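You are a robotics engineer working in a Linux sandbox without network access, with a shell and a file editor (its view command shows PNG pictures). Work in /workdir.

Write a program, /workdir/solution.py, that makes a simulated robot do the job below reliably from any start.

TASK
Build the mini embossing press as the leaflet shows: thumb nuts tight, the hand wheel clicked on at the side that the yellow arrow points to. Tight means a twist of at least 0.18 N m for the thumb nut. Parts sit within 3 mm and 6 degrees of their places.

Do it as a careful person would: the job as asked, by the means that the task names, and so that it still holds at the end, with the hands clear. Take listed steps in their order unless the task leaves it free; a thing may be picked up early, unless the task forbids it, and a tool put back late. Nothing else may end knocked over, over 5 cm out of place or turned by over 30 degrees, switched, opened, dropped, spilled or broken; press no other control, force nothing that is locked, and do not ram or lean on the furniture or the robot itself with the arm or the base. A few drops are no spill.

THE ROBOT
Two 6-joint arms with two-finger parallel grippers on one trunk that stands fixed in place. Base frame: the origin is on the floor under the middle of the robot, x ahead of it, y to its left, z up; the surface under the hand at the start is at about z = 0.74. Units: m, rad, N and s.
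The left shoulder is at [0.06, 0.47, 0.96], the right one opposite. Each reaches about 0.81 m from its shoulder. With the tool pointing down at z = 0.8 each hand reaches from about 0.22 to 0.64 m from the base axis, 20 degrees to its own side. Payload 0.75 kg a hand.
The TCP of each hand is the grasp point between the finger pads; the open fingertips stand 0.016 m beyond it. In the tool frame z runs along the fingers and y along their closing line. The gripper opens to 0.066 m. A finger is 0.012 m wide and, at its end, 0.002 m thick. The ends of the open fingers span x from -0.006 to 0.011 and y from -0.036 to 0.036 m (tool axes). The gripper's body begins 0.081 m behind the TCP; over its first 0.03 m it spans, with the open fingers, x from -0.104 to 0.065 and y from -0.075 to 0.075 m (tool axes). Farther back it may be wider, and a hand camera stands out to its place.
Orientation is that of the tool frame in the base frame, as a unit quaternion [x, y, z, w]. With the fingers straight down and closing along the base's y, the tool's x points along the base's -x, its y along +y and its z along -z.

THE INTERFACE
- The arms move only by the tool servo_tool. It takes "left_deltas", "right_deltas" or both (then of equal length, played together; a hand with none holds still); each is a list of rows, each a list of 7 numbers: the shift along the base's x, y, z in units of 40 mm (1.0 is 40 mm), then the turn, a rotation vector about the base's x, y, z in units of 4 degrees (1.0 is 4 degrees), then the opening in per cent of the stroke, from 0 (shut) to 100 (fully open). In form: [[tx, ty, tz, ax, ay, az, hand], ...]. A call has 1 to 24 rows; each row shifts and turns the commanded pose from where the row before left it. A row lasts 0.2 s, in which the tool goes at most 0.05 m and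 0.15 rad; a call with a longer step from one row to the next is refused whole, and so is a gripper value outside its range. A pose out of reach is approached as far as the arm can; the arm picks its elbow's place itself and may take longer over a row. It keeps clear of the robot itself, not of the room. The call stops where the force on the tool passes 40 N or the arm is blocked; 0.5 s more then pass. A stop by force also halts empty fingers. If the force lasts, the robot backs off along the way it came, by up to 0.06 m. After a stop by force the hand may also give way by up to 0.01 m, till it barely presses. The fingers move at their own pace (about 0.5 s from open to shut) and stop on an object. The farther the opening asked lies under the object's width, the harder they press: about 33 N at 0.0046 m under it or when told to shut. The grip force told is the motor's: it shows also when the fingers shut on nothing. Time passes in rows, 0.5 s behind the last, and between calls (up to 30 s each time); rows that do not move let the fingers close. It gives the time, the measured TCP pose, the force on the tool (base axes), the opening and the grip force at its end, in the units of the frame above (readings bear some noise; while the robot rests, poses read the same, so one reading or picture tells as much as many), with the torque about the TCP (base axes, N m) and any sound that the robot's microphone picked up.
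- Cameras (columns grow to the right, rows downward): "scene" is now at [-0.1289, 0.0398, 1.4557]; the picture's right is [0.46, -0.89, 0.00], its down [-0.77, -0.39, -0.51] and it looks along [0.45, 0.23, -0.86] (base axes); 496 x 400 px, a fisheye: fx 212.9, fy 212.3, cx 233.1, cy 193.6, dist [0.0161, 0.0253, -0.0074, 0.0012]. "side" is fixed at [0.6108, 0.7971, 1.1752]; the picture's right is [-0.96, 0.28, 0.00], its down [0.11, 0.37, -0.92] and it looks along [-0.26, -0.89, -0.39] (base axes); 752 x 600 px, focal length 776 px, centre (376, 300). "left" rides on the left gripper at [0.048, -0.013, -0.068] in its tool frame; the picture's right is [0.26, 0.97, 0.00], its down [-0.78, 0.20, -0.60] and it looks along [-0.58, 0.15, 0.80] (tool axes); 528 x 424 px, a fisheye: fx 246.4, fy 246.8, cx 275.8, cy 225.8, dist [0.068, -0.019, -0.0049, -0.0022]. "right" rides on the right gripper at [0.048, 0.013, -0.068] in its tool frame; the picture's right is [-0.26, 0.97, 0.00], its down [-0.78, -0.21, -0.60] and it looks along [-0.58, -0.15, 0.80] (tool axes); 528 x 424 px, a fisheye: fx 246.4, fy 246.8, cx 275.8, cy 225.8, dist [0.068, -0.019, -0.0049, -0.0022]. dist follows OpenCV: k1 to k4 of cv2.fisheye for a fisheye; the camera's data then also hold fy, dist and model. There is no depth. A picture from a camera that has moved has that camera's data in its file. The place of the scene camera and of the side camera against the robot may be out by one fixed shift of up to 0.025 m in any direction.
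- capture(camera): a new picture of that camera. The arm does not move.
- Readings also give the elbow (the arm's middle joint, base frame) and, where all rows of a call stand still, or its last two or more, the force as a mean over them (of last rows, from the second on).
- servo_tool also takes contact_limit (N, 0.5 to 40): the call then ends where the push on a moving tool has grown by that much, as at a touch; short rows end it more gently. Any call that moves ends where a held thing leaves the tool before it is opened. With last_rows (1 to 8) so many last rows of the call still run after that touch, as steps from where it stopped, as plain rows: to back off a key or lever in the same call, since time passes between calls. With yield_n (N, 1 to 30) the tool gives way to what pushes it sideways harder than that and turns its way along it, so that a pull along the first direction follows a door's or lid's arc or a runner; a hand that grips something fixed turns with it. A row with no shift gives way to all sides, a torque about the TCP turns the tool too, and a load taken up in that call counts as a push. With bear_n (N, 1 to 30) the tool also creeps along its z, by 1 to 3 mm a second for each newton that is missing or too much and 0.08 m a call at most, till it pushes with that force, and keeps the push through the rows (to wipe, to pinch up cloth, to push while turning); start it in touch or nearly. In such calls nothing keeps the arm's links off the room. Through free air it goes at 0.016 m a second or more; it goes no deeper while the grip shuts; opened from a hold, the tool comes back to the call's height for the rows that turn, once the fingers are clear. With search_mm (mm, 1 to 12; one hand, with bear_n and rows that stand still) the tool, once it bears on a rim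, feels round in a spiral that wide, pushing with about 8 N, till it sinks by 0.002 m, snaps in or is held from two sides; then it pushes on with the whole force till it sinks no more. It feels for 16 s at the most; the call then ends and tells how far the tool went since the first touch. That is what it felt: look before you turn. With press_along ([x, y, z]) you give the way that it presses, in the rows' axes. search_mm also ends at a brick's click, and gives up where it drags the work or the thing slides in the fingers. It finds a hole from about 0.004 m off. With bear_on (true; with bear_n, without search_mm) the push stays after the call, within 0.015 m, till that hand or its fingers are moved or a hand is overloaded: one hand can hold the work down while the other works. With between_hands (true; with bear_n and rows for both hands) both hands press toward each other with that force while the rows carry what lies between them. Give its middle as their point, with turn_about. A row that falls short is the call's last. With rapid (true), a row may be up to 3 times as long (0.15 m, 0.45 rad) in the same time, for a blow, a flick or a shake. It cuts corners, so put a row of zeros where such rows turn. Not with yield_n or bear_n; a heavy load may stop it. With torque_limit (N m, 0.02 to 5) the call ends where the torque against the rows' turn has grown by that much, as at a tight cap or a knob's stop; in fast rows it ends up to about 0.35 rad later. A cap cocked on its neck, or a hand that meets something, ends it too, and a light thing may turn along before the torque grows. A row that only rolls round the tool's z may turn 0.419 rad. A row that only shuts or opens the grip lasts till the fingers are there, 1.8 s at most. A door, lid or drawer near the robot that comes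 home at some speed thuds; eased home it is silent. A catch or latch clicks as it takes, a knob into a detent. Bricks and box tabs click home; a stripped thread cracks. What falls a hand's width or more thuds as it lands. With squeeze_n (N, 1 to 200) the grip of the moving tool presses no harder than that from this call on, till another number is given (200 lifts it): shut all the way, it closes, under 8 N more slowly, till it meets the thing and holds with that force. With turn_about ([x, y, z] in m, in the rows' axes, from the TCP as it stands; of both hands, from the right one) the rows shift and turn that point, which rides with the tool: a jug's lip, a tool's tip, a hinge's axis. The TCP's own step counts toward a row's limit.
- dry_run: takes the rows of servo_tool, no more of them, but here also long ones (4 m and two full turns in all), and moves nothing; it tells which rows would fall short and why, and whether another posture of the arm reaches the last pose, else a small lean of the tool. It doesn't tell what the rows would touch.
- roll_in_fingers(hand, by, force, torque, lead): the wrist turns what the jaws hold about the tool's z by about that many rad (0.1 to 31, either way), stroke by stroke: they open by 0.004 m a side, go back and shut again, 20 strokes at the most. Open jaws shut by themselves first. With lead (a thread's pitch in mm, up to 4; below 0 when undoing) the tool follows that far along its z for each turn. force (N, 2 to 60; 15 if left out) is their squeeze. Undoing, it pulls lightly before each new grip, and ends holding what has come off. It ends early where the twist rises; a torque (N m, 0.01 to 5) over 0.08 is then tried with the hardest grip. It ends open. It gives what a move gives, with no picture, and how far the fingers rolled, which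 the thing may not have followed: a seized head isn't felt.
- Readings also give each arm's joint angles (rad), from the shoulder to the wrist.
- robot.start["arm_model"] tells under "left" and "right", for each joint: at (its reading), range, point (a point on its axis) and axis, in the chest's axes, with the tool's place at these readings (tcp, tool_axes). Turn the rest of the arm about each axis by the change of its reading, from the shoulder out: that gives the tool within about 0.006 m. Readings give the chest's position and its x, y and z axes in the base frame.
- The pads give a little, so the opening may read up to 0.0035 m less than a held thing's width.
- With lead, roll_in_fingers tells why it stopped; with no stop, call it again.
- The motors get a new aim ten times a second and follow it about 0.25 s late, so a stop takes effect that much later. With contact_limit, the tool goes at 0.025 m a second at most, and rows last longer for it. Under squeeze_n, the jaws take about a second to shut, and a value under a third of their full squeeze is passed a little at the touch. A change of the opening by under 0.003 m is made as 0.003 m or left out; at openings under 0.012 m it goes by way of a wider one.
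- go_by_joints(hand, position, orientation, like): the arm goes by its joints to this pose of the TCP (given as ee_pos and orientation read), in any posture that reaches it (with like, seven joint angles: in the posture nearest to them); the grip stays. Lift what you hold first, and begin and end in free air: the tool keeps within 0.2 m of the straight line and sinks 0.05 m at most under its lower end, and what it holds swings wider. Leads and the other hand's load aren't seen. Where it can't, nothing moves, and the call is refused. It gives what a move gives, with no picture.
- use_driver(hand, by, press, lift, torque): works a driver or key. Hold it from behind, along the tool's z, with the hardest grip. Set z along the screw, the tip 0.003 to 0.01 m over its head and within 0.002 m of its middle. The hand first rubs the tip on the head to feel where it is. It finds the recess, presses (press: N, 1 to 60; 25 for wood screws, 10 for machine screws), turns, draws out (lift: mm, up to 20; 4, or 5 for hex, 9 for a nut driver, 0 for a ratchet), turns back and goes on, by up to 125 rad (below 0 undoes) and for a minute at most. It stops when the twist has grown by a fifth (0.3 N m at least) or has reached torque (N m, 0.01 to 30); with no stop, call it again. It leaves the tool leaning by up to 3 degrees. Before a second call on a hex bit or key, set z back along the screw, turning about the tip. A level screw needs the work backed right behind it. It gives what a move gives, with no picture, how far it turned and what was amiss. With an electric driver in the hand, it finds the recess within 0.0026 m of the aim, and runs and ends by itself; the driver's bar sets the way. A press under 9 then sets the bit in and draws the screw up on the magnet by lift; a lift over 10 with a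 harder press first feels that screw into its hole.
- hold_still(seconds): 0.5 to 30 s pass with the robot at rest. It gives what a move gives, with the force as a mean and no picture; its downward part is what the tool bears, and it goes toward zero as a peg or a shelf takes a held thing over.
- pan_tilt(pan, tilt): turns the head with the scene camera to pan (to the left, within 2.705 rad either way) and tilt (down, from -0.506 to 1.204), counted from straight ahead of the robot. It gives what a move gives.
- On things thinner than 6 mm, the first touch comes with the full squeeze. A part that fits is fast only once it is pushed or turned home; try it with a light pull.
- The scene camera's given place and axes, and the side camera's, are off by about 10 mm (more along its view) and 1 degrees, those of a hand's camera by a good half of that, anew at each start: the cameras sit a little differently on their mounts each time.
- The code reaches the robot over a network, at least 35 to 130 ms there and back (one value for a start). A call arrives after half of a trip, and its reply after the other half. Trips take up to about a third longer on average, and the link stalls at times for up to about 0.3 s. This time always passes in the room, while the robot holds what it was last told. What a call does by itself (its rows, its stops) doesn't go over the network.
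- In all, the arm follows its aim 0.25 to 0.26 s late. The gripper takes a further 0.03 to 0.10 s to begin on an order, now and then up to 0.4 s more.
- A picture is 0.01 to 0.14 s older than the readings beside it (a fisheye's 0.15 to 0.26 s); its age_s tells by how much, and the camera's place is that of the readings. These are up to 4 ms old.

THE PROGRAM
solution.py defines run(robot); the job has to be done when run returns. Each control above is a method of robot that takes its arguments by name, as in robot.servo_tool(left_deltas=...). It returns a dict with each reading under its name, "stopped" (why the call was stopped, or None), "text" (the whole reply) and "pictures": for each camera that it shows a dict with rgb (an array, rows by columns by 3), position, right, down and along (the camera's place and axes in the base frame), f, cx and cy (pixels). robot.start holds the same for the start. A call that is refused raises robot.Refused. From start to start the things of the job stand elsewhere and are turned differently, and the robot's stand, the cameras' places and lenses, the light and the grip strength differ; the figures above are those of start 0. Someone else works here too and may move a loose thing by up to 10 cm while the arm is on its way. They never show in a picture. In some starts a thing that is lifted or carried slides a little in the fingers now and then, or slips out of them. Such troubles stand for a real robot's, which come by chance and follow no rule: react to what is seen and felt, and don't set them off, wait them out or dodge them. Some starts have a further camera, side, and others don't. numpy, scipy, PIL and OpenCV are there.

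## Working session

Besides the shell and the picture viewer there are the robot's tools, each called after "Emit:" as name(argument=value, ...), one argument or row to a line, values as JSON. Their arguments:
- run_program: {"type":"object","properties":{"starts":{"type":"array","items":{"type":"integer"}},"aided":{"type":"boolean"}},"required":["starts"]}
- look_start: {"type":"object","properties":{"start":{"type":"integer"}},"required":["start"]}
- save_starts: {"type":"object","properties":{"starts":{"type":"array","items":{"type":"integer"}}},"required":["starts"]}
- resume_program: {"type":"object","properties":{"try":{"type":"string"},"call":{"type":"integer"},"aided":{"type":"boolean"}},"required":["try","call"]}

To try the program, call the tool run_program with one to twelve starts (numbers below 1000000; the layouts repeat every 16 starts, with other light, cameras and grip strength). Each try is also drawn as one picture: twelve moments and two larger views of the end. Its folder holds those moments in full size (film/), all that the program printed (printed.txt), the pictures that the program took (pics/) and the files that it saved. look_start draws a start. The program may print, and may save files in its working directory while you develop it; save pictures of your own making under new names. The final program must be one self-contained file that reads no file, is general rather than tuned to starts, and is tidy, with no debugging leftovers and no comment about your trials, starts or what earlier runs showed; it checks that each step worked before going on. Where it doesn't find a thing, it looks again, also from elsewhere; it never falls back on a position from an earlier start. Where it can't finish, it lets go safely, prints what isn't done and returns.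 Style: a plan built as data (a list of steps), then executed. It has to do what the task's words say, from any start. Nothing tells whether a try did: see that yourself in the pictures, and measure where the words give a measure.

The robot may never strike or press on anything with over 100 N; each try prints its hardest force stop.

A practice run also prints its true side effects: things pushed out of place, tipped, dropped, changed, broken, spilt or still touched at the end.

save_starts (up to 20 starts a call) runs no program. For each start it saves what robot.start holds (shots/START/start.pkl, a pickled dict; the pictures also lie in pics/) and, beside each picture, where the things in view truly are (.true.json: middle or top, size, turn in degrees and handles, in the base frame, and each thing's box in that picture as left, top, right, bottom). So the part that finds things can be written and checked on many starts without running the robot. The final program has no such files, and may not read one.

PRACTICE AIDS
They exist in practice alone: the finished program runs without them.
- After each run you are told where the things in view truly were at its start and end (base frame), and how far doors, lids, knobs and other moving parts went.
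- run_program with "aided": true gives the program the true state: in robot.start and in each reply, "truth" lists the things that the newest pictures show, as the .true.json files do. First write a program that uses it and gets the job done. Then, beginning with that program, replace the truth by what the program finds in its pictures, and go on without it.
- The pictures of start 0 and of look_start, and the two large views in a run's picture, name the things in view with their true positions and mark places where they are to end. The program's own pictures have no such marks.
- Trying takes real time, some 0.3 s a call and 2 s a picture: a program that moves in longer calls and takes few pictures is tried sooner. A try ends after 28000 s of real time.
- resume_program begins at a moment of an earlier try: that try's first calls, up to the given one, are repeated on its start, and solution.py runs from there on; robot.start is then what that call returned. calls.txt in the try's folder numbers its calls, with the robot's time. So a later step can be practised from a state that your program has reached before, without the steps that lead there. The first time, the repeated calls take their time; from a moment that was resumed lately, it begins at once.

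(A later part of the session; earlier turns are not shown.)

```bash
cd /workdir; cat src/b_shapes.py src/c_vision.py
```

```text
# ---------------------------------------------------------------- the parts, in millimetres

# Each colour as logarithms of red / green, blue / green and brightness, against the grey board:
# their means, their spreads and their correlations.
PALETTE = {
    "teal": ((-0.70, 0.01, -0.40), (0.096, 0.022, 0.26), (-0.21, -0.18, 0.12)),
    "cream": ((0.01, -0.09, 0.17), (0.066, 0.032, 0.22), (-0.75, -0.65, 0.54)),
    "brass": ((0.26, -0.90, -0.66), (0.090, 0.220, 0.31), (-0.70, -0.74, 0.52)),
    "pink": ((0.69, 0.26, -0.35), (0.110, 0.058, 0.36), (0.55, -0.45, 0.10)),
    "black": ((0.04, 0.00, -1.05), (0.038, 0.025, 0.33), (0.10, -0.14, -0.10)),
    "steel": ((0.04, 0.00, -0.18), (0.169, 0.024, 0.33), (0.19, -0.39, -0.03)),
    "yellow": ((0.05, -0.84, 0.01), (0.059, 0.143, 0.20), (-0.77, -0.34, 0.37)),
    "wood": ((0.18, -0.31, -0.10), (0.054, 0.041, 0.24), (-0.66, -0.61, 0.49)),
    "board": ((0.00, 0.00, 0.07), (0.021, 0.012, 0.17), (0.20, -0.28, -0.14)),
    "wall": ((0.86, 0.11, -0.64), (0.063, 0.032, 0.24), (-0.20, -0.55, 0.24)),
}
COLOURS = list(PALETTE)
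# What a colour may be taken for in shade or glare, and how much that still counts.
MISTAKEN = (("pink", "wall", 0.35), ("brass", "yellow", 0.5), ("brass", "wood", 0.1), ("brass", "cream", 0.1))
SIDES = (-1, 1)
STUDS = [(i * 27, j * 48) for j in SIDES for i in SIDES]
STUD_TOP = 95.3
PLATE = np.array([86, 68]) * MM


def rounded(x, y, r):
    """Outline of a rectangle with round corners."""
    return [(sx * (x - r) + r * np.cos(a), sy * (y - r) + r * np.sin(a))
            for k, (sx, sy) in enumerate(((1, 1), (-1, 1), (-1, -1), (1, -1)))
            for a in (k + np.linspace(0, 1, 5)) * np.pi / 2]


def board_shape():
    """Origin on top, in the middle."""
    s = Shape("board", 8)
    s.box((-160, -330, -9), (160, 330, 0))
    return s.done()


def furniture_shape():
    """The table and the beam that carries the arms, in the robot's frame."""
    s = Shape("wood", 5000)
    s.box((150, -1000, 700), (1200, 1000, TABLE_TOP / MM))
    s.box((-200, -700, 700), (150, 700, 900))
    return s.done()


def cradles_shape():
    """The wooden rails on the board, in the board's frame."""
    s = Shape("wood", 4)
    for side in SIDES:
        for x, y, dx, dy, height in ((85, -160 + side * 26, 35, 4, 17), (-101 + side * 17, 195, 3, 30, 7),
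                                     (-101 + side * 17, -185, 3, 30, 7), (-25 + side * 25, -273, 3, 14, 9)):
            s.box((x - dx, y - dy, 0), (x + dx, y + dy, height))
    return s.done()


def leaflet_shape():
    s = Shape("cream", 10)
    s.box((0, -210, 0), (1, 210, 297))
    return s.done()


def base_shape():
    """Origin on top of the plate. The arrow points along -y."""
    s = Shape("teal", 4)
    s.prism(rounded(86, 68, 10), 2, -15.5, 0, 1.5)
    s.block((-85, -67, -15.5), (85, 67, 0))
    for x, y in STUDS:
        s.rod((x, y, 0), (x, y, STUD_TOP - 1), 3, 0, (True, False), "steel")
        s.circle((x, y, STUD_TOP), Z, 3, 1.2, colour="steel")
    for x in (-65, -33, 33, 65):
        s.rod((x, 0, 0), (x, 0, 16), 4, 1.2, colour="steel")
    arrow = [(5.1, -33.8), (5.1, -47.8), (12.6, -47.8), (0, -63.1), (-12.6, -47.8), (-5.1, -47.8), (-5.1, -33.8)]
    for a, b in zip(arrow, arrow[1:] + arrow[:1]):
        s.line((a[0] - 63, a[1], 0), (b[0] - 63, b[1], 0), Z, Z, 0, MARK, "yellow")
    return s.done()


def frame_shape():
    s = Shape("teal", 3)
    x, y, z, slot, floor = 36.9, 9.1, 78, 6.44, 14
    s.prism([(0, -x), (z, -x), (z, -slot), (floor, -slot), (floor, slot), (z, slot), (z, x), (0, x)], 1, -y, y, 1)
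    s.block((-x, -y, 0), (-slot, y, z))
    s.block((slot, -y, 0), (x, y, z))
    s.block((-slot, -y, 0), (slot, y, floor))
    for side in SIDES:
        s.circle((side * 27, 0, z), Z, 3.65, kind=MARK)
        s.circle((side * 27, 0, 0), -Z, 3.65, kind=MARK)
    return s.done()


def block_shape():
    s = Shape("brass", 1.8)
    s.box((-5.85, -9.55, -12.25), (5.85, 9.55, 12.25), 0.6)
    s.box((-10.3, 9.55, -8.2), (10.3, 11.96, 8.2), 0.6)
    s.box((-10.3, -11.96, -8.2), (10.3, -9.55, 8.2), 0.6)
    return s.done()


def bed_shape():
    s = Shape("cream", 3)
    s.box((-29, -26, 0), (29, 26, 35.7), 2)
    for side in SIDES:
        s.circle((side * 16, 0, 35.7), Z, 4.5, kind=MARK)
        s.circle((side * 16, 0, 0), -Z, 4.5, kind=MARK)
    return s.done()


def roller_shape(colour, shafts, spigot=None):
    s = Shape(colour, axle=Y)
    s.rod(-Y * 33.7, Y * 33.7, 16, 0.7)
    for side, end in zip((-Y, Y), shafts):
        s.rod(side * 33.7, side * 38, 8.5, 0.3, (False, True), "steel")
        s.rod(side * 38, side * end, 5.92, 0.4, (False, True), "steel")
    if spigot:
        s.rod(-Y * shafts[0], -Y * spigot, 4.35, 0.5, (False, True))
    return s.done()


def bridge_shape():
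    s = Shape("cream", 3)
    s.prism(rounded(37.2, 58.3, 5.4), 2, 0, 10, 1.2)
    s.block((-37.2, -58.3, 0), (37.2, 58.3, 10))
    s.box((-6.6, -14.9, 7), (6.6, 14.9, 24.7), 2)
    for side in SIDES:
        s.box((-5.65, side * 48 - 7.7, -19), (5.65, side * 48 + 7.7, 2), 0.7)
    for x, y in STUDS:
        s.circle((x, y, 10), Z, 3.6, kind=MARK)
        s.circle((x, y, 0), -Z, 3.6, kind=MARK)
    return s.done()


def nut_shape():
    s = Shape("pink", 2, axle=Z)
    s.rod(-Z * 3.2, Z * 7.5, 12.5)
    s.rod(-Z * 7.5, -Z * 3.2, 7, 0.3, (True, False))
    for side in (Z, -Z):
        s.circle(side * 7.5, side, 2.95, kind=MARK)
    return s.done()


def wheel_shape():
    """Origin at the mouth of the bore, which opens towards +y."""
    s = Shape("pink", axle=Y)
    s.rod(-Y * 28, -Y * 8.1, 26.7, 0.5)
    s.rod(-Y * 8.1, 0 * Y, 11, 0.5, (False, True))
    s.circle(0 * Y, Y, 4.76, kind=MARK)
    return s.done()


def finger_shape():
    """The finger on the tool's +y side, with the gripper shut."""
    s = Shape("black", 4)
    cuts = ((16, -1, 9.5, 0, 2), (0, -6.5, 12, 1.7, 9), (-20, -14, 16, 3.7, 17), (-38, -21, 22, 5.1, 25.5),
            (-52, -26, 30, 6.1, 27), (-74, -22, 22, 7.5, 27))
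    for end, root in zip(cuts, cuts[1:]):
        s.taper(root, end)
    return s.done()


def palm_shape():
    """The left gripper behind its fingers; the right one is its mirror image."""
    s = Shape("black", 12)
    for low, high in (((-19, -76, -98), (19, 76, -74)), ((-38, -22, -132), (14, 22, -86)),
                      ((-114, -23, -135), (-38, 23, -95)), ((19, -29, -92), (62, -3, -72)),
                      ((-42, -42, -230), (42, 42, -132))):
        s.box(low, high)
    return s.done()


def forearm_shape():
    """Origin at the wrist, x away from the elbow."""
    s = Shape("black", 25)
    s.box((-330, -38, -38), (35, 38, 38))
    return s.done()


SHAPES = dict(furniture=furniture_shape(), board=board_shape(), cradles=cradles_shape(), leaflet=leaflet_shape(), base=base_shape(),
              frame=frame_shape(), block=block_shape(), bed=bed_shape(), rubber=roller_shape("black", (56, 56)),
              steel=roller_shape("steel", (63.6, 56), 76.2), bridge=bridge_shape(), nut=nut_shape(),
              wheel=wheel_shape(), finger=finger_shape(), palm=palm_shape(), forearm=forearm_shape())
# ---------------------------------------------------------------- pictures

USUAL_GREY = np.array([175.0, 158, 155])
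GRAZING = 0.12


def tones(rgb, grey):
    logs = np.log((rgb / grey * 170 + 8) / 178)
    return np.stack([logs[..., 0] - logs[..., 1], logs[..., 2] - logs[..., 1], logs.mean(-1)], -1)


def unclipped(rgb, grey):
    """Make up for burnt-out channels from the next cooler one, as on a cream surface."""
    for k, warmth in ((1, 1.09), (0, 1.0)):
        guess = rgb[..., k + 1] * (warmth * grey[k] / grey[k + 1])
        rgb[..., k] += np.maximum(guess - rgb[..., k], 0) * np.clip((rgb[..., k] - 244) / 8, 0, 1)
    return rgb


def told_camera(picture):
    axes = np.array([picture["right"], picture["down"], picture["along"]]).T
    return pose(picture["position"], Rotation.from_matrix(axes).as_matrix())


class View:
    """One picture with the camera's lens, and its pose T as far as it is known."""

    size = 6

    def __init__(self, picture, arm=None):
        self.image = np.ascontiguousarray(picture["rgb"], np.uint8)
        self.focal = np.array([picture["f"], picture.get("fy", picture["f"])])
        self.centre = np.array([picture["cx"], picture["cy"]])
        self.dist = picture.get("dist") if picture.get("model") == "fisheye" else None
        lit = cv2.morphologyEx((self.smooth().max(2) > 9).astype(np.uint8), cv2.MORPH_OPEN, np.ones((5, 5)))
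        disc = cv2.fillConvexPoly(np.zeros_like(lit), cv2.convexHull(cv2.findNonZero(lit)), 1)
        self.valid = cv2.erode(disc, np.ones((9, 9)), borderValue=0) > 0
        self.T, self.arm, self.hiders = told_camera(picture), arm, []
        self.info = sigmas(0.2 * MM, 0.05 * DEG)
        if arm:
            self.q = arm.joints(self.T @ inv(arm.mount))
            self.T = arm.camera(self.q)
        self.sort_colours(arm.grey if arm else USUAL_GREY)

    def smooth(self):
        return cv2.GaussianBlur(self.image.astype(np.float32), (0, 0), 0.8)

    def sort_colours(self, grey):
        """Work out how likely each pixel is to show each colour of the palette."""
        seen, odds = tones(unclipped(self.smooth(), grey), grey.astype(np.float32)), []
        for mean, spread, (a, b, c) in PALETTE.values():
            root = np.linalg.cholesky(np.array([[1, a, b], [a, 1, c], [b, c, 1]]) * np.outer(spread, spread))
            off = cv2.transform(seen, np.linalg.solve(root, np.c_[np.eye(3), np.negative(mean)]))
            odds.append((1 + dot(off, off) / 8) ** -5.5 / np.float32(np.linalg.det(root)))
        scale = 255 / sum(odds)
        for colour, other, share in MISTAKEN:
            odds[COLOURS.index(colour)] += share * odds[COLOURS.index(other)]
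        self.odds = np.stack([(p * scale).astype(np.uint8) for p in odds], -1)

    def tie(self):
        """How far the view is from where its arm's readings put it."""
        return between(self.arm.camera(self.q), self.T), [(self, np.eye(6)), (self.arm, -self.arm.sway(self.q))]

    def move(self, step):
        self.T = nudged(self.T, step)

    def bent(self, theta):
        if self.dist is None:
            return np.tan(theta)
        k, t2 = self.dist, theta * theta
        return theta * (1 + t2 * (k[0] + t2 * (k[1] + t2 * (k[2] + t2 * k[3]))))

    def pixels(self, local):
        off = np.hypot(local[..., 0], local[..., 1]) + 1e-12
        theta = np.arctan2(off, local[..., 2])
        bent = np.where(theta < 1.35, self.bent(np.minimum(theta, 1.35)), 10)
        return local[..., :2] * (bent / off)[..., None] * self.focal + self.centre

    def project(self, points):
        return self.pixels((points - self.T[:3, 3]) @ self.T[:3, :3])

    def rays(self, pixels):
        """Unit rays through the pixels, in the camera's axes."""
        flat = (pixels - self.centre) / self.focal
        off = np.linalg.norm(flat, axis=-1) + 1e-12
        table = np.linspace(0, 1.35, 600)
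        theta = np.interp(off, self.bent(table), table)
        return np.concatenate([flat * (np.sin(theta) / off)[..., None], np.cos(theta)[..., None]], -1)

    def cell(self, pixels):
        """Row and column of the nearest pixel in the picture."""
        u = np.clip(pixels, 0, np.array(self.valid.shape[::-1]) - 1).round().astype(int)
        return u[..., 1], u[..., 0]

    def sees(self, points, others=()):
        """Which of the points are in the picture, with nothing in front of them."""
        seen = self.valid[self.cell(self.project(points))]
        hiders = self.hiders + [other.solids(0.3 * MM) for other in others]
        if hiders:
            seen[seen] = Solids.joined(hiders).hit(self.T[:3, 3], points[seen]) > 1
        return seen

    def sample(self, pixels):
        u = pixels.astype(np.float32)
        return cv2.remap(self.image, u[..., 0], u[..., 1], cv2.INTER_LINEAR,
                         borderMode=cv2.BORDER_REPLICATE).astype(np.float32)

    def chance(self, pixels, paint):
        """How likely the pixels are to show those colours."""
        return self.odds[(*self.cell(pixels), paint)] / 255


class Body:
    """A shape at a pose T. In a fit it is tied to `prior` as strongly as `info` says, and takes its riders along."""

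    size = 6

    def __init__(self, kind, T, info=None):
        self.kind, self.shape, self.T, self.prior, self.info = kind, SHAPES[kind], T, T, info
        self.carrier, self.riders = None, []

    def loosen(self, shift, turn):
        self.prior, self.info = self.T, sigmas(shift, turn)
        return self

    def tie(self):
        return between(self.prior, self.T), [(self, np.eye(6))]

    def put(self, T):
        for rider in self.riders:
            rider.T = T @ inv(self.T) @ rider.T
        self.T = T

    def move(self, step):
        axle = self.T[:3, :3] @ self.shape.axle
        self.put(nudged(self.T, step - np.r_[0 * Z, axle * (axle @ step[3:])]))

    def ride(self, carrier):
        if self.carrier:
            self.carrier.riders.remove(self)
        self.carrier = carrier
        if carrier:
            carrier.riders.append(self)

    def solids(self, grow=0.0):
        return self.shape.convex.moved(self.T, grow)

    def hull(self):
        return apply(self.T, self.shape.hull)

    def middle(self):
        return apply(self.T, self.shape.middle)


def outline(view, body):
    """The edge samples of a body that face the camera: their numbers, their places
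    in the body's frame, their outward directions and whether they lie on its silhouette."""
    s = body.shape
    sight = s.point - apply(inv(body.T), view.T[:3, 3])
    look = unit(sight)
    face1, face2 = -dot(s.n1, look), -dot(s.n2, look)
    side = cross(s.tangent, look)
    slant = np.linalg.norm(side, axis=1)
    side /= slant[:, None] + 1e-9
    rod = s.kind == ROUND
    ridge = unit(s.n1 + s.n2)
    side *= np.where(rod, s.n1[:, 0], np.sign(dot(side, ridge)))[:, None]
    sine = np.clip(s.radius / (np.linalg.norm(sight, axis=1) * slant + 1e-9), 0, 0.9)[:, None]
    side = side * np.sqrt(1 - sine ** 2) - unit(look - s.tangent * dot(look, s.tangent)[:, None]) * sine
    flatter, fuller = np.minimum(face1, face2), np.maximum(face1, face2)
    rim = ((flatter <= GRAZING) & (fuller > 2 * GRAZING)) | rod
    crease = flatter > np.where(s.kind == MARK, 0.25, GRAZING)
    k = np.nonzero((rim | crease) & (slant > 0.25) & (s.kind != BLIND))[0]
    out = np.where(rim[:, None], side, ridge)[k]
    return k, s.point[k] + out * s.radius[k, None], out, rim[k]


class Edges:
    """The edges of one body as seen in one view."""

    def __init__(self, view, body, others=()):
        self.view, self.body = view, body
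        k, place, out, rim = outline(view, body)
        world, eye = apply(body.T, place), view.T[:3, 3]
        lifted = world + out @ body.T[:3, :3].T * 0.5 * MM
        keep = body.solids(-0.25 * MM).hit(eye, lifted) > 1
        facing = keep.sum()
        keep &= view.sees(lifted + unit(eye - lifted) * 1.5 * MM, [other for other in others if other is not body])
        self.hidden = facing - keep.sum()
        self.k, self.place, self.out, self.rim = k[keep], place[keep], out[keep], rim[keep]
        self.weight = self.strength = self.share = self.offset = np.zeros(len(self.k))

    def search(self, reach):
        """Look across each predicted edge for the nearest good edge in the picture."""
        view, s, k = self.view, self.body.shape, self.k
        if not len(k):
            return
        R = self.body.T[:3, :3]
        world = apply(self.body.T, self.place)
        self.pixels = pixels = view.project(world)
        run = view.project(world + s.tangent[k] @ R.T * s.length[k, None]) - pixels
        along = unit(run)
        across = along[:, ::-1] * [1, -1]
        across *= np.where(dot(across, view.project(world + self.out @ R.T * MM) - pixels) < 0, -1, 1)[:, None]
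        pitch = 0.5 if reach <= 6 else 1.0
        lead = int(1 / pitch)
        steps = np.arange(-reach - 1 - pitch, reach + 1 + 1.5 * pitch, pitch)
        line = pixels[:, None] + across[:, None] * steps[:, None]
        profile = sum(view.sample(line + along[:, None] * t) for t in (-1.2, 0, 1.2)) / 3
        rise = profile[:, 2 * lead:] - profile[:, :-2 * lead]
        level = profile[:, lead:-lead].mean(2) + 30
        slope = np.sqrt(dot(rise, rise) / 3 + dot(rise, rise) - rise.sum(2) ** 2 / 3)
        left, peak, right = slope[:, :-2], slope[:, 1:-1], slope[:, 2:]
        steps, line = steps[lead + 1:-lead - 1], line[:, lead + 1:-lead - 1]
        contrast = (peak / level[:, 1:-1]) ** 2
        paint = s.paint[k, None]
        inner, outer = (view.chance(line + across[:, None] * t, paint) for t in (-2, 2))
        fits = np.where(self.rim[:, None], (0.1 + 0.9 * inner) * (1 - 0.4 * outer),
                        0.6 * (0.1 + 0.9 * np.maximum(inner, outer)))
        fits = np.where(paint == COLOURS.index("steel"), 0.7, fits)
        good = contrast / (contrast + 0.06 ** 2) * contrast ** 0.15 * fits * ((peak >= left) & (peak > right))
        best = (good / (1 + (steps / (0.6 * reach)) ** 2)).argmax(1)
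        at = np.arange(len(k)), best
        bend = np.minimum(left[at] - 2 * peak[at] + right[at], -1e-6)
        self.offset = steps[best] + pitch * np.clip(0.5 * (left[at] - right[at]) / bend, -0.5, 0.5)
        found = pixels + across * self.offset[:, None]
        self.found = found
        self.plane = unit(cross(view.rays(found), view.rays(found + along / 2)))
        sharp = self.rim | (s.kind[k] == MARK)
        self.share = np.minimum(np.linalg.norm(run, axis=1) / 4, 1) \
            * np.where(sharp, 1, np.where(s.radius[k] > 0.8 * MM, 0.05, 0.25))
        self.strength = np.minimum(good[at] / 0.3, 1)
        self.weight = self.share * self.strength

    def errors(self):
        """Distances in pixels from the edges found, and how they change as the points move."""
        world = apply(self.body.T, self.place)
        sight = world - self.view.T[:3, 3]
        slope = self.plane @ self.view.T[:3, :3].T * (self.view.focal[0] / np.linalg.norm(sight, axis=1))[:, None]
        return dot(slope, sight), slope, world

    def support(self):
        """How much of the expected outline is there, how much was expected, and how much is hidden."""
        if not len(self.k):
            return 0.0, 0.0, 0.0
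        return ((self.weight / (1 + (self.errors()[0] / 1.2) ** 4)).sum(), self.share.sum(),
                self.hidden * self.share.mean())


def settle(sightings, free, scale):
    """One robust Gauss-Newton step of the free views, bodies and arms."""
    ends = np.cumsum([thing.size for thing in free])
    slot = {thing: slice(end - thing.size, end) for thing, end in zip(free, ends)}
    H, g = np.zeros((ends[-1],) * 2), np.zeros(ends[-1])

    def add(error, weighted, parts):
        parts = [(slot[thing], J) for thing, J in parts if thing in slot]
        for own, J in parts:
            left = weighted(J.T)
            g[own] += left @ error
            for other, K in parts:
                H[own, other] += left @ K

    for thing in free:
        error, parts = thing.tie()
        add(error, lambda Jt: Jt @ thing.info, parts)
    for seen in sightings:
        if len(seen.k):
            error, slope, world = seen.errors()
            weight = seen.weight / (1 + (error / scale) ** 2) ** 2 / max(0.6, scale / 2) ** 2
            add(error, lambda Jt: Jt * weight,
                [(thing, sign * np.hstack([slope, cross(world - thing.T[:3, 3], slope)]))
                 for thing, sign in ((seen.body, 1), (seen.body.carrier, 1), (seen.view, -1)) if thing in slot])
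    step = -np.linalg.solve(H, g)
    for thing in free:
        thing.move(step[slot[thing]])


def fit(views, bodies, free, reaches, others=()):
    """Move the free views, bodies and arms until the bodies' edges match the pictures."""
    for reach in reaches:
        sightings = [Edges(view, body, others) for view in views for body in bodies]
        for seen in sightings:
            seen.search(reach)
        for scale in (0.7, 0.4, 0.3):
            settle(sightings, free, max(reach * scale, 0.9))
    return sightings


def match(sightings, body=None):
    """The share of the expected edges that are there, counted cautiously when few are in view."""
    found, expected, hidden = sum((np.array(seen.support()) for seen in sightings if body in (None, seen.body)),
                                  np.zeros(3))
    return found / max(expected + 3, 0.25 * hidden)
```

```bash
cd /workdir; cat src/g_cell.py src/h_survey.py
```

```text
# ---------------------------------------------------------------- moving and looking

class Trouble(Exception):
    """Something did not go as it should."""


ROOM = 18 * MM
LIFTS = [np.array([0, shoulder, elbow, 0, pitch, 0]) for shoulder, elbow, pitch in
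         ((0, 0, 0), (-0.15, 0, 0.15), (-0.4, 0.3, 0.1), (-0.3, 0, 0.3), (-0.7, 0.5, 0.2))]


class Lookouts:
    """The poses, well above everything on the table, from which one hand may take a picture."""

    def __init__(self, hand, view):
        self.hand, self.view = hand, view
        self.tools = hand.leaning(*np.meshgrid(
            np.arange(0.25, 0.63, 0.04), hand.side * np.arange(-0.14, 0.57, 0.04), (0.925, 0.975),
            np.arange(0, 360, 30) * DEG, np.array([0, 15, 30, 42]) * DEG)).reshape(-1, 4, 4)
        self.update(np.inf)

    def update(self, farthest):
        """Keep those that the arm reaches as now calibrated, and map the part of the picture between the fingers."""
        hand, view = self.hand, self.view
        q = hand.solve(self.tools)
        usable = (hand.comfort(q) > 0.1) & (self.tools[:, 0, 3] < farthest)
        self.q, self.cameras = q[usable], self.tools[usable] @ hand.eye()
        fingers = Solids.joined([finger.solids(4 * MM) for finger in hand.gripper(np.eye(4), OPEN)[:2]])
        free = np.zeros(view.valid.shape, np.uint8)
        for pixels in np.array_split(np.argwhere(view.valid), 30):
            ends = apply(hand.eye(), view.rays(pixels[:, ::-1]))
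            free[tuple(pixels.T)] = fingers.hit(hand.eye()[:3, 3], ends) > 1
        self.margin = cv2.distanceTransform(free, cv2.DIST_L2, 5) / view.focal[0]

    def sight(self, point):
        """For each lookout: how far off a point is, and by what angle it is clear of fingers and frame."""
        local = np.einsum("ki,kij->kj", point - self.cameras[:, :3, 3], self.cameras[:, :3, :3])
        return np.linalg.norm(local, axis=-1), self.margin[self.view.cell(self.view.pixels(local))]

    def ranked(self, body, hiders, bonus=1):
        """The numbers of good lookouts for a body, best first."""
        distance, margin = self.sight(body.middle())
        merit = np.clip(margin / (0.1 + body.shape.reach / distance), 0, 1) * bonus / distance
        shortlist, points = np.argsort(-merit)[:800:4], body.hull()[::4]
        shown = [(hiders.hit(self.cameras[k, :3, 3], points) > 1).mean() for k in shortlist]
        return shortlist[np.argsort(-merit[shortlist] * shown)]

    def varied(self, centre, radius, farthest, count, taken):
        """Postures that all show a ball, as unlike each other and those already taken as can be."""
        distance, margin = self.sight(centre)
        spare = np.minimum(margin - radius / distance, 2 * (farthest - distance))
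        q = self.q[spare >= min(0, np.sort(spare)[-8 * count])]
        scale, chosen = np.array([2, 1.5, 1.5, 1.5, 1.5, 0.6]), []
        for _ in range(count):
            others = np.array(taken + chosen or [q.mean(0)])
            chosen.append(q[np.linalg.norm((q[:, None] - others) * scale, axis=2).min(1).argmax()])
        return chosen


class Cell:
    """The robot, and what it knows of the things before it."""

    def __init__(self, robot):
        self.robot = robot
        self.hands = [Hand(robot.start, name) for name in HANDS]
        self.lookouts = {hand: Lookouts(hand, View(robot.start["pictures"][hand.name])) for hand in self.hands}
        self.furniture = Body("furniture", np.eye(4))
        self.things, self.mishaps = [], []
        self.heard = ""

    def other(self, hand):
        return self.hands[hand is self.hands[0]]

    def command(self, tool, **arguments):
        reply = getattr(self.robot, tool)(**arguments)
        self.heard += reply.get("heard") or ""
        for hand in self.hands:
            hand.read(reply)
            hand.carry()
        return reply

    def play(self, rows, still=1, **options):
        """Send each hand its rows, and some still ones after them. A stop raises Trouble."""
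        count = max(map(len, rows.values())) + still
        deltas = {hand.name + "_deltas": own + [[0] * 6 + own[-1][6:]] * (count - len(own))
                  for hand, own in rows.items()}
        for first in range(0, count, 24):
            try:
                reply = self.command("servo_tool", **{name: own[first:first + 24] for name, own in deltas.items()}, **options)
                stop = reply["stopped"]
            except self.robot.Refused as refusal:
                stop = refusal
            if stop:
                for hand in rows:
                    hand.forget_aim()
                raise Trouble(stop)

    def lead(self, hand, path, still=1):
        """Lead an arm along a path of joint angles."""
        if not np.isfinite(path).all():
            raise Trouble("out of reach")
        self.play({hand: hand.rows(path)}, still)

    def follow(self, hand, path, still=1):
        """The same for a free arm, which has no strain in it wherever it ends."""
        self.lead(hand, path, still)
        hand.want = hand.q

    def slide(self, hand, T, speed=0.012):
        self.follow(hand, hand.line(hand.T, T, speed))

    def set_fingers(self, hand, opening, squeeze=200):
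        hand.opening = opening
        self.play({hand: hand.rows_to(hand.aim)}, squeeze_n=squeeze)

    def relax(self, hand, opening, squeeze=200):
        """Take the strain off the arm, and set the fingers."""
        rows = hand.easing()
        hand.opening = opening
        self.play({hand: rows + hand.rows_to(hand.aim)}, squeeze_n=squeeze)

    def obstacles(self, hand=None, but=()):
        """Everything that stands about, with the other arm if a hand is given."""
        arm = self.other(hand).bodies() if hand else []
        return Bulk([body for body in [self.furniture] + self.things + arm if body not in but])

    def route(self, hand, goal):
        """A path to a posture that keeps clear of everything, or None."""
        load = [Body(hand.load.kind, hand.grasp)] if hand.load else []
        world = self.obstacles(hand, [hand.load])
        gripper, forearm = Bulk(hand.gripper(np.eye(4), max(hand.gap, hand.opening)) + load), \
            Bulk([Body("forearm", np.eye(4))])

        def room(q):
            return min(world.clearance(gripper, hand.tool(q), ROOM), world.clearance(forearm, hand.forearm(q), ROOM))

        ends = [(hand.tool(q)[:3, 3], room(q)) for q in (hand.q, goal)]

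        def clear(q):
            place = hand.tool(q)[:3, 3]
            wanted = min(ROOM, *(gap - 2 * MM + 0.15 * np.linalg.norm((place - end)[:2]) for end, gap in ends))
            return room(q) >= wanted and (hand.comfort(q) > min(0, hand.comfort(hand.q)) - 0.1)

        @functools.lru_cache(None)
        def passable(a, b):
            return all(clear(q) for q in hand.swing(np.array(a), np.array(b), 0.015, 0.1))

        def exits(q):
            T = hand.tool(q)
            firsts = [q] + [hand.solve(U) for U in (shifted(T, 0.05 * Z), shifted(T, 0.09 * Z), backed(T, 0.06))]
            return [[q, first, first + up] for first in firsts if np.isfinite(first).all() for up in LIFTS]

        def length(marks):
            legs = np.linalg.norm(np.diff(marks, axis=0), axis=1)
            return legs.sum() + 0.1 * np.count_nonzero(legs)

        for marks in sorted((out + back[::-1] for out in exits(hand.q) for back in exits(goal)), key=length):
            legs = [(a, b) for a, b in zip(marks, marks[1:]) if (a != b).any()]
            if all(passable(tuple(a), tuple(b)) for a, b in sorted(legs, key=lambda leg: length(leg))):
                return [q for a, b in legs for q in hand.swing(a, b)] or [goal]
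        return None

    def travel(self, hand, goal):
        """Go to a posture, after sending the other arm home if it is in the way."""
        if not np.isfinite(goal).all():
            raise Trouble("out of reach")
        arm = Bulk(hand.gripper(hand.tool(goal), OPEN) + [Body("forearm", hand.forearm(goal))])
        crowded = arm.clearance(Bulk(self.other(hand).bodies()), np.eye(4), 2 * ROOM) < 2 * ROOM
        path = None if crowded else self.route(hand, goal)
        if path is None:
            self.park(self.other(hand))
            path = self.route(hand, goal)
        if path is None:
            raise Trouble("no clear way for the " + hand.name + " arm")
        self.follow(hand, path, 2)

    def park(self, hand, insist=True):
        """Send an arm home, after the other one if that is free and bars the way."""
        home = hand.solve(hand.leaning(0.33, 0.38 * hand.side, 1.0, -0.4 * hand.side, 0))
        if np.abs(hand.q - home).max() > 0.1:
            path = self.route(hand, home)
            if path is None and insist and not self.other(hand).load:
                self.park(self.other(hand), False)
                path = self.route(hand, home)
            if path is None:
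                raise Trouble("no clear way home for the " + hand.name + " arm")
            self.follow(hand, path, 0)

    def snap(self, hand):
        view = View(self.robot.capture(camera=hand.name)["pictures"][hand.name], hand)
        hand.reread(view.q)
        view.gap, view.beside = hand.gap, [body.solids() for body in self.other(hand).bodies()[:3]]
        self.mask_fingers(view, 1 * MM)
        return view

    def mask_fingers(self, view, margin):
        view.hiders = view.beside + [finger.solids(margin)
                                     for finger in view.arm.gripper(view.arm.tool(view.q), view.gap)[:2]]

    def tour(self, hand, postures):
        """Take a picture in each of these postures, nearest first."""
        views, postures = [], list(postures)
        while postures:
            goal = postures.pop(int(np.abs(np.array(postures) - hand.q).max(1).argmin()))
            try:
                self.travel(hand, goal)
            except Trouble:
                continue
            views.append(self.snap(hand))
        return views

    def inspect(self, body):
        """A picture of a body from each hand that can get near enough."""
        hiders = self.obstacles(but=[body] + body.riders).solids
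        views = []
        for hand, lookouts in self.lookouts.items():
            best = lookouts.ranked(body, hiders)[0]
            if np.linalg.norm(lookouts.cameras[best, :3, 3] - body.middle()) < 0.4:
                hand.opening = OPEN
                views += self.tour(hand, [lookouts.q[best]])
        return views
# ---------------------------------------------------------------- the first survey

TABLE_LOW, TABLE_HIGH = np.array([0.2, -0.62]), np.array([0.72, 0.62])
LEVEL = np.diag(1 / np.array([0.05, 0.05, 1e-5, 1e-5, 1e-5, 0.2]) ** 2)


def levelled(T, z):
    return pose([*T[:2, 3], z], about(2, np.arctan2(T[1, 0], T[0, 0])))


class Survey(Cell):
    """Finds the things on the table, and with them how the arms and their cameras truly stand."""

    def glimpse_base(self):
        """Where the head camera roughly sees the base."""
        for pan in (0, 0.35, -0.35):
            self.command("pan_tilt", pan=pan, tilt=0.9)
            view = View(self.robot.capture(camera="scene")["pictures"]["scene"])
            for guess in guesses_at("base", [view], TABLE_LOW, TABLE_HIGH, [], 1):
                return guess.T[:3, 3]
        raise Trouble("the base is not in sight")

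    def balance(self, views, place):
        """Take each camera's colours against the grey of the board round the base."""
        points = ground(place - 0.17, place + 0.17, BOARD_TOP).reshape(-1, 3)
        for hand in self.hands:
            own = [view for view in views if view.arm is hand]
            rgb = np.concatenate([view.smooth()[view.cell(view.project(points[view.sees(points)]))] for view in own])
            hand.grey = np.median(rgb[(np.abs(tones(rgb, USUAL_GREY)) < [0.25, 0.15, 0.6]).all(1)], 0)
            for view in own:
                view.sort_colours(hand.grey)

    def adjust(self, views, bodies, reaches):
        """Fit arms, views and bodies together. The first body stays level at its height."""
        for reach in reaches:
            for body in bodies:
                body.loosen(10 * MM, 0.2)
            bodies[0].info = LEVEL
            sightings = fit(views, bodies, self.hands + views + bodies, [reach], self.things)
            for view in views:
                self.mask_fingers(view, 1 * MM)
        return sightings

    def calibrate(self, place):
        """Look at the base from many sides until both arms' errors are known. Returns the pictures."""
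        views, sights = [], {}
        for _ in range(3):
            for hand in self.hands:
                if sum(view.arm is hand for view in sights) < 4:
                    self.park(self.other(hand))
                    taken = [view.q for view in views if view.arm is hand]
                    views += self.tour(hand, self.lookouts[hand].varied(place + 0.02 * Z, 0.12, 0.33, 7, taken))
            self.balance(views, place)
            for view in views:
                self.mask_fingers(view, 5 * MM)
                for seen in find("base", 1, [view], place - 0.17, place + 0.17, []) if view not in sights else []:
                    sights[view] = seen.T
        if any(sum(view.arm is hand for view in sights) < 2 for hand in self.hands):
            raise Trouble("a hand camera does not find the base")
        poses = list(sights.values())
        base = Body("base", levelled(min(poses, key=lambda T: sum(apart(T, U)[0] for U in poses)), BOARD_TOP + 16 * MM))
        self.things = [base]
        for view, T in sights.items():
            T = min(T, T @ pose(R=about(2, np.pi)), key=lambda U: apart(U, base.T)[1])
            view.T = base.T @ inv(T) @ view.T
        for shift, turn in ((20 * MM, 5 * DEG), (3 * MM, 1 * DEG), (0.2 * MM, 0.05 * DEG)):
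            for view in sights:
                view.info = sigmas(shift, turn)
            self.adjust(list(sights), [base], [4])
        for view in views:
            view.T = view.arm.camera(view.q)
        self.adjust(views, [base], [8, 5, 3, 2])
        self.things = [right_way_round(base, views, [])]
        return views

    def cover(self, low, high, views, wanted):
        """More pictures, until every spot of an area has been in about that many from near by."""
        points = ground(low, high, BOARD_TOP + 0.02)[::10, ::10].reshape(-1, 3)

        def worth(distance):
            return np.clip((0.42 - distance) / 0.14, 0, 1)

        lack = np.full(len(points), float(wanted))
        for view in views:
            lack -= view.sees(points) * worth(np.linalg.norm(points - view.T[:3, 3], axis=1))
        offers, chosen = {}, {hand: [] for hand in self.hands}
        for hand, lookouts in self.lookouts.items():
            offers[hand] = np.array([worth(distance) * (margin > 0.08)
                                     for distance, margin in map(lookouts.sight, points)], np.float32).T
        for _ in range(14):
            gains = {hand: offer @ np.maximum(lack, 0) ** 2 for hand, offer in offers.items()}
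            hand = max(gains, key=lambda hand: gains[hand].max())
            if gains[hand].max() < 0.05 * len(points):
                break
            best, cameras = gains[hand].argmax(), self.lookouts[hand].cameras[:, :3, 3]
            chosen[hand].append(self.lookouts[hand].q[best])
            lack = lack - offers[hand][best]
            offers[hand][np.linalg.norm(cameras - cameras[best], axis=1) < 0.07] = 0
        return [view for hand, postures in chosen.items() for view in self.tour(hand, postures)]

    def known(self, kind):
        return [thing for thing in self.things if thing.kind == kind]

    def loose(self, *kinds):
        return [thing for thing in self.things
                if thing.kind in (kinds or KIT) and thing.kind != "leaflet" and not thing.carrier]

    def besides(self, *bodies):
        """The things that may hide others."""
        return [thing for thing in self.things if thing.kind != "board" and thing not in bodies]

    def lacking(self):
        return {kind: count - len(self.known(kind)) for kind, count in KIT.items() if len(self.known(kind)) < count}

    def find_lacking(self, views, low, high, level=BOARD_TOP):
        for kind, count in self.lacking().items():
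            beyond = 0.3 * X[:2] * (kind == "leaflet")
            self.things += find(kind, count, views, low + beyond, high + beyond, self.besides(), level)

    def find_board(self, views):
        for board in find("board", 1, views, self.low - 0.05, self.high + 0.05, self.things):
            board.T = levelled(board.T, BOARD_TOP)
            board.T = board.T @ pose(R=about(2, np.pi * (board.T[0, 0] < 0)))
            self.things.insert(0, board)
            self.adjust(views, self.things, [6, 4, 2])
            self.things.append(Body("cradles", board.T))
            self.things[-1].ride(board)

    def survey(self, step):
        """Calibrate the arms and find all the parts."""
        for hand in self.hands:
            self.park(hand)
        place = self.glimpse_base()
        for lookouts in self.lookouts.values():
            lookouts.update(place[0] + 0.07)
        views = self.calibrate(place)
        self.base = self.things[0]
        place = self.base.T[:3, 3]
        for lookouts in self.lookouts.values():
            lookouts.update(place[0] + 0.07)
        self.low, self.high = place[:2] - [0.24, 0.43], place[:2] + [0.19, 0.43]
        for wanted in (2.5, 4, 5.5):
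            views += self.cover(self.low, self.high, views, wanted)
            if not self.known("board"):
                self.find_board(views)
            self.find_lacking(views, self.low, self.high)
            self.adjust(views, [thing for thing in self.things if not thing.carrier], [4, 3, 2, 2])
            if self.known("board") and not self.lacking():
                break
        if not self.known("board"):
            raise Trouble("the board is not in sight")
        for lookouts in self.lookouts.values():
            lookouts.update(place[0] + 0.1)

    def find_press(self, views):
        """Find the press again, with all that it carries, wherever it has got to."""
        base, others = self.base, self.besides(self.base, *self.base.riders)
        before = base.T
        guesses = [levelled(guess.T @ pose(R=about(2, turn)), before[2, 3]) for turn in (0, np.pi)
                   for guess in guesses_at("base", views, before[:2, 3] - 0.2, before[:2, 3] + 0.2, others, 12)]
        best, least = before, 0
        for T in [before] + [T for T in guesses if apart(T, before)[1] < 1.2]:
            base.put(T)
            quality = confirm(base.loosen(20 * MM, [0.02, 0.02, 0.3]), views, others)
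            if quality > least:
                best, least = base.T, quality
            if quality > CLEARLY_SEEN:
                break
        base.put(best if least > SEEN else before)

    def review(self, part, views, quality):
        """Where a part matches its pictures only so-so, try whether it lies some other way. Returns its match."""
        if quality < CLEARLY_SEEN:
            level = (part.hull()[:, 2] - part.shape.girth).min()
            better, rival = best_of(all_postures(part, level), views, self.besides(part))
            note("  review", part.kind, round(quality, 2), round(better, 2))
            if better > max(quality + 0.1, CLEARLY_SEEN):
                part.put(GRIPS[part.kind].nearest(rival.T, part.T))
                return better
        return quality

    def take_stock(self, seats=()):
        """Look over the table again, and find afresh whatever is no longer where it was.
        A part that has gone may also have fallen into one of these seats, or on the press."""
        views = self.cover(self.low, self.high, [], 3)
        self.find_press(views)
        for part in self.loose():
            others = self.besides(part)
            quality = confirm(part.loosen(4 * MM, 0.15), views, others)
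            if self.review(part, views, quality) < SURE or not plausible(part, others):
                self.things.remove(part)
        note("  lacking", self.lacking())
        for wanted in (4.5, 6, 7.5):
            for kind, place in seats:
                part = Body(kind, self.base.T @ place).loosen(3 * MM, 0.05)
                if kind in self.lacking() and confirm(part, views, self.besides()) > SURE and plausible(part, self.things):
                    self.things.append(part)
            self.find_lacking(views, self.low - 0.06, self.high + 0.06)
            for height in (0, 36 * MM, 90 * MM):
                place = self.base.T[:3, 3]
                self.find_lacking(views, place[:2] - 0.11, place[:2] + 0.11, place[2] + height)
            note("  lacking", self.lacking(), len(views))
            if set(self.lacking()) <= {"leaflet"}:
                break
            views += self.cover(self.low - 0.04, self.high + 0.04, views, wanted)
```

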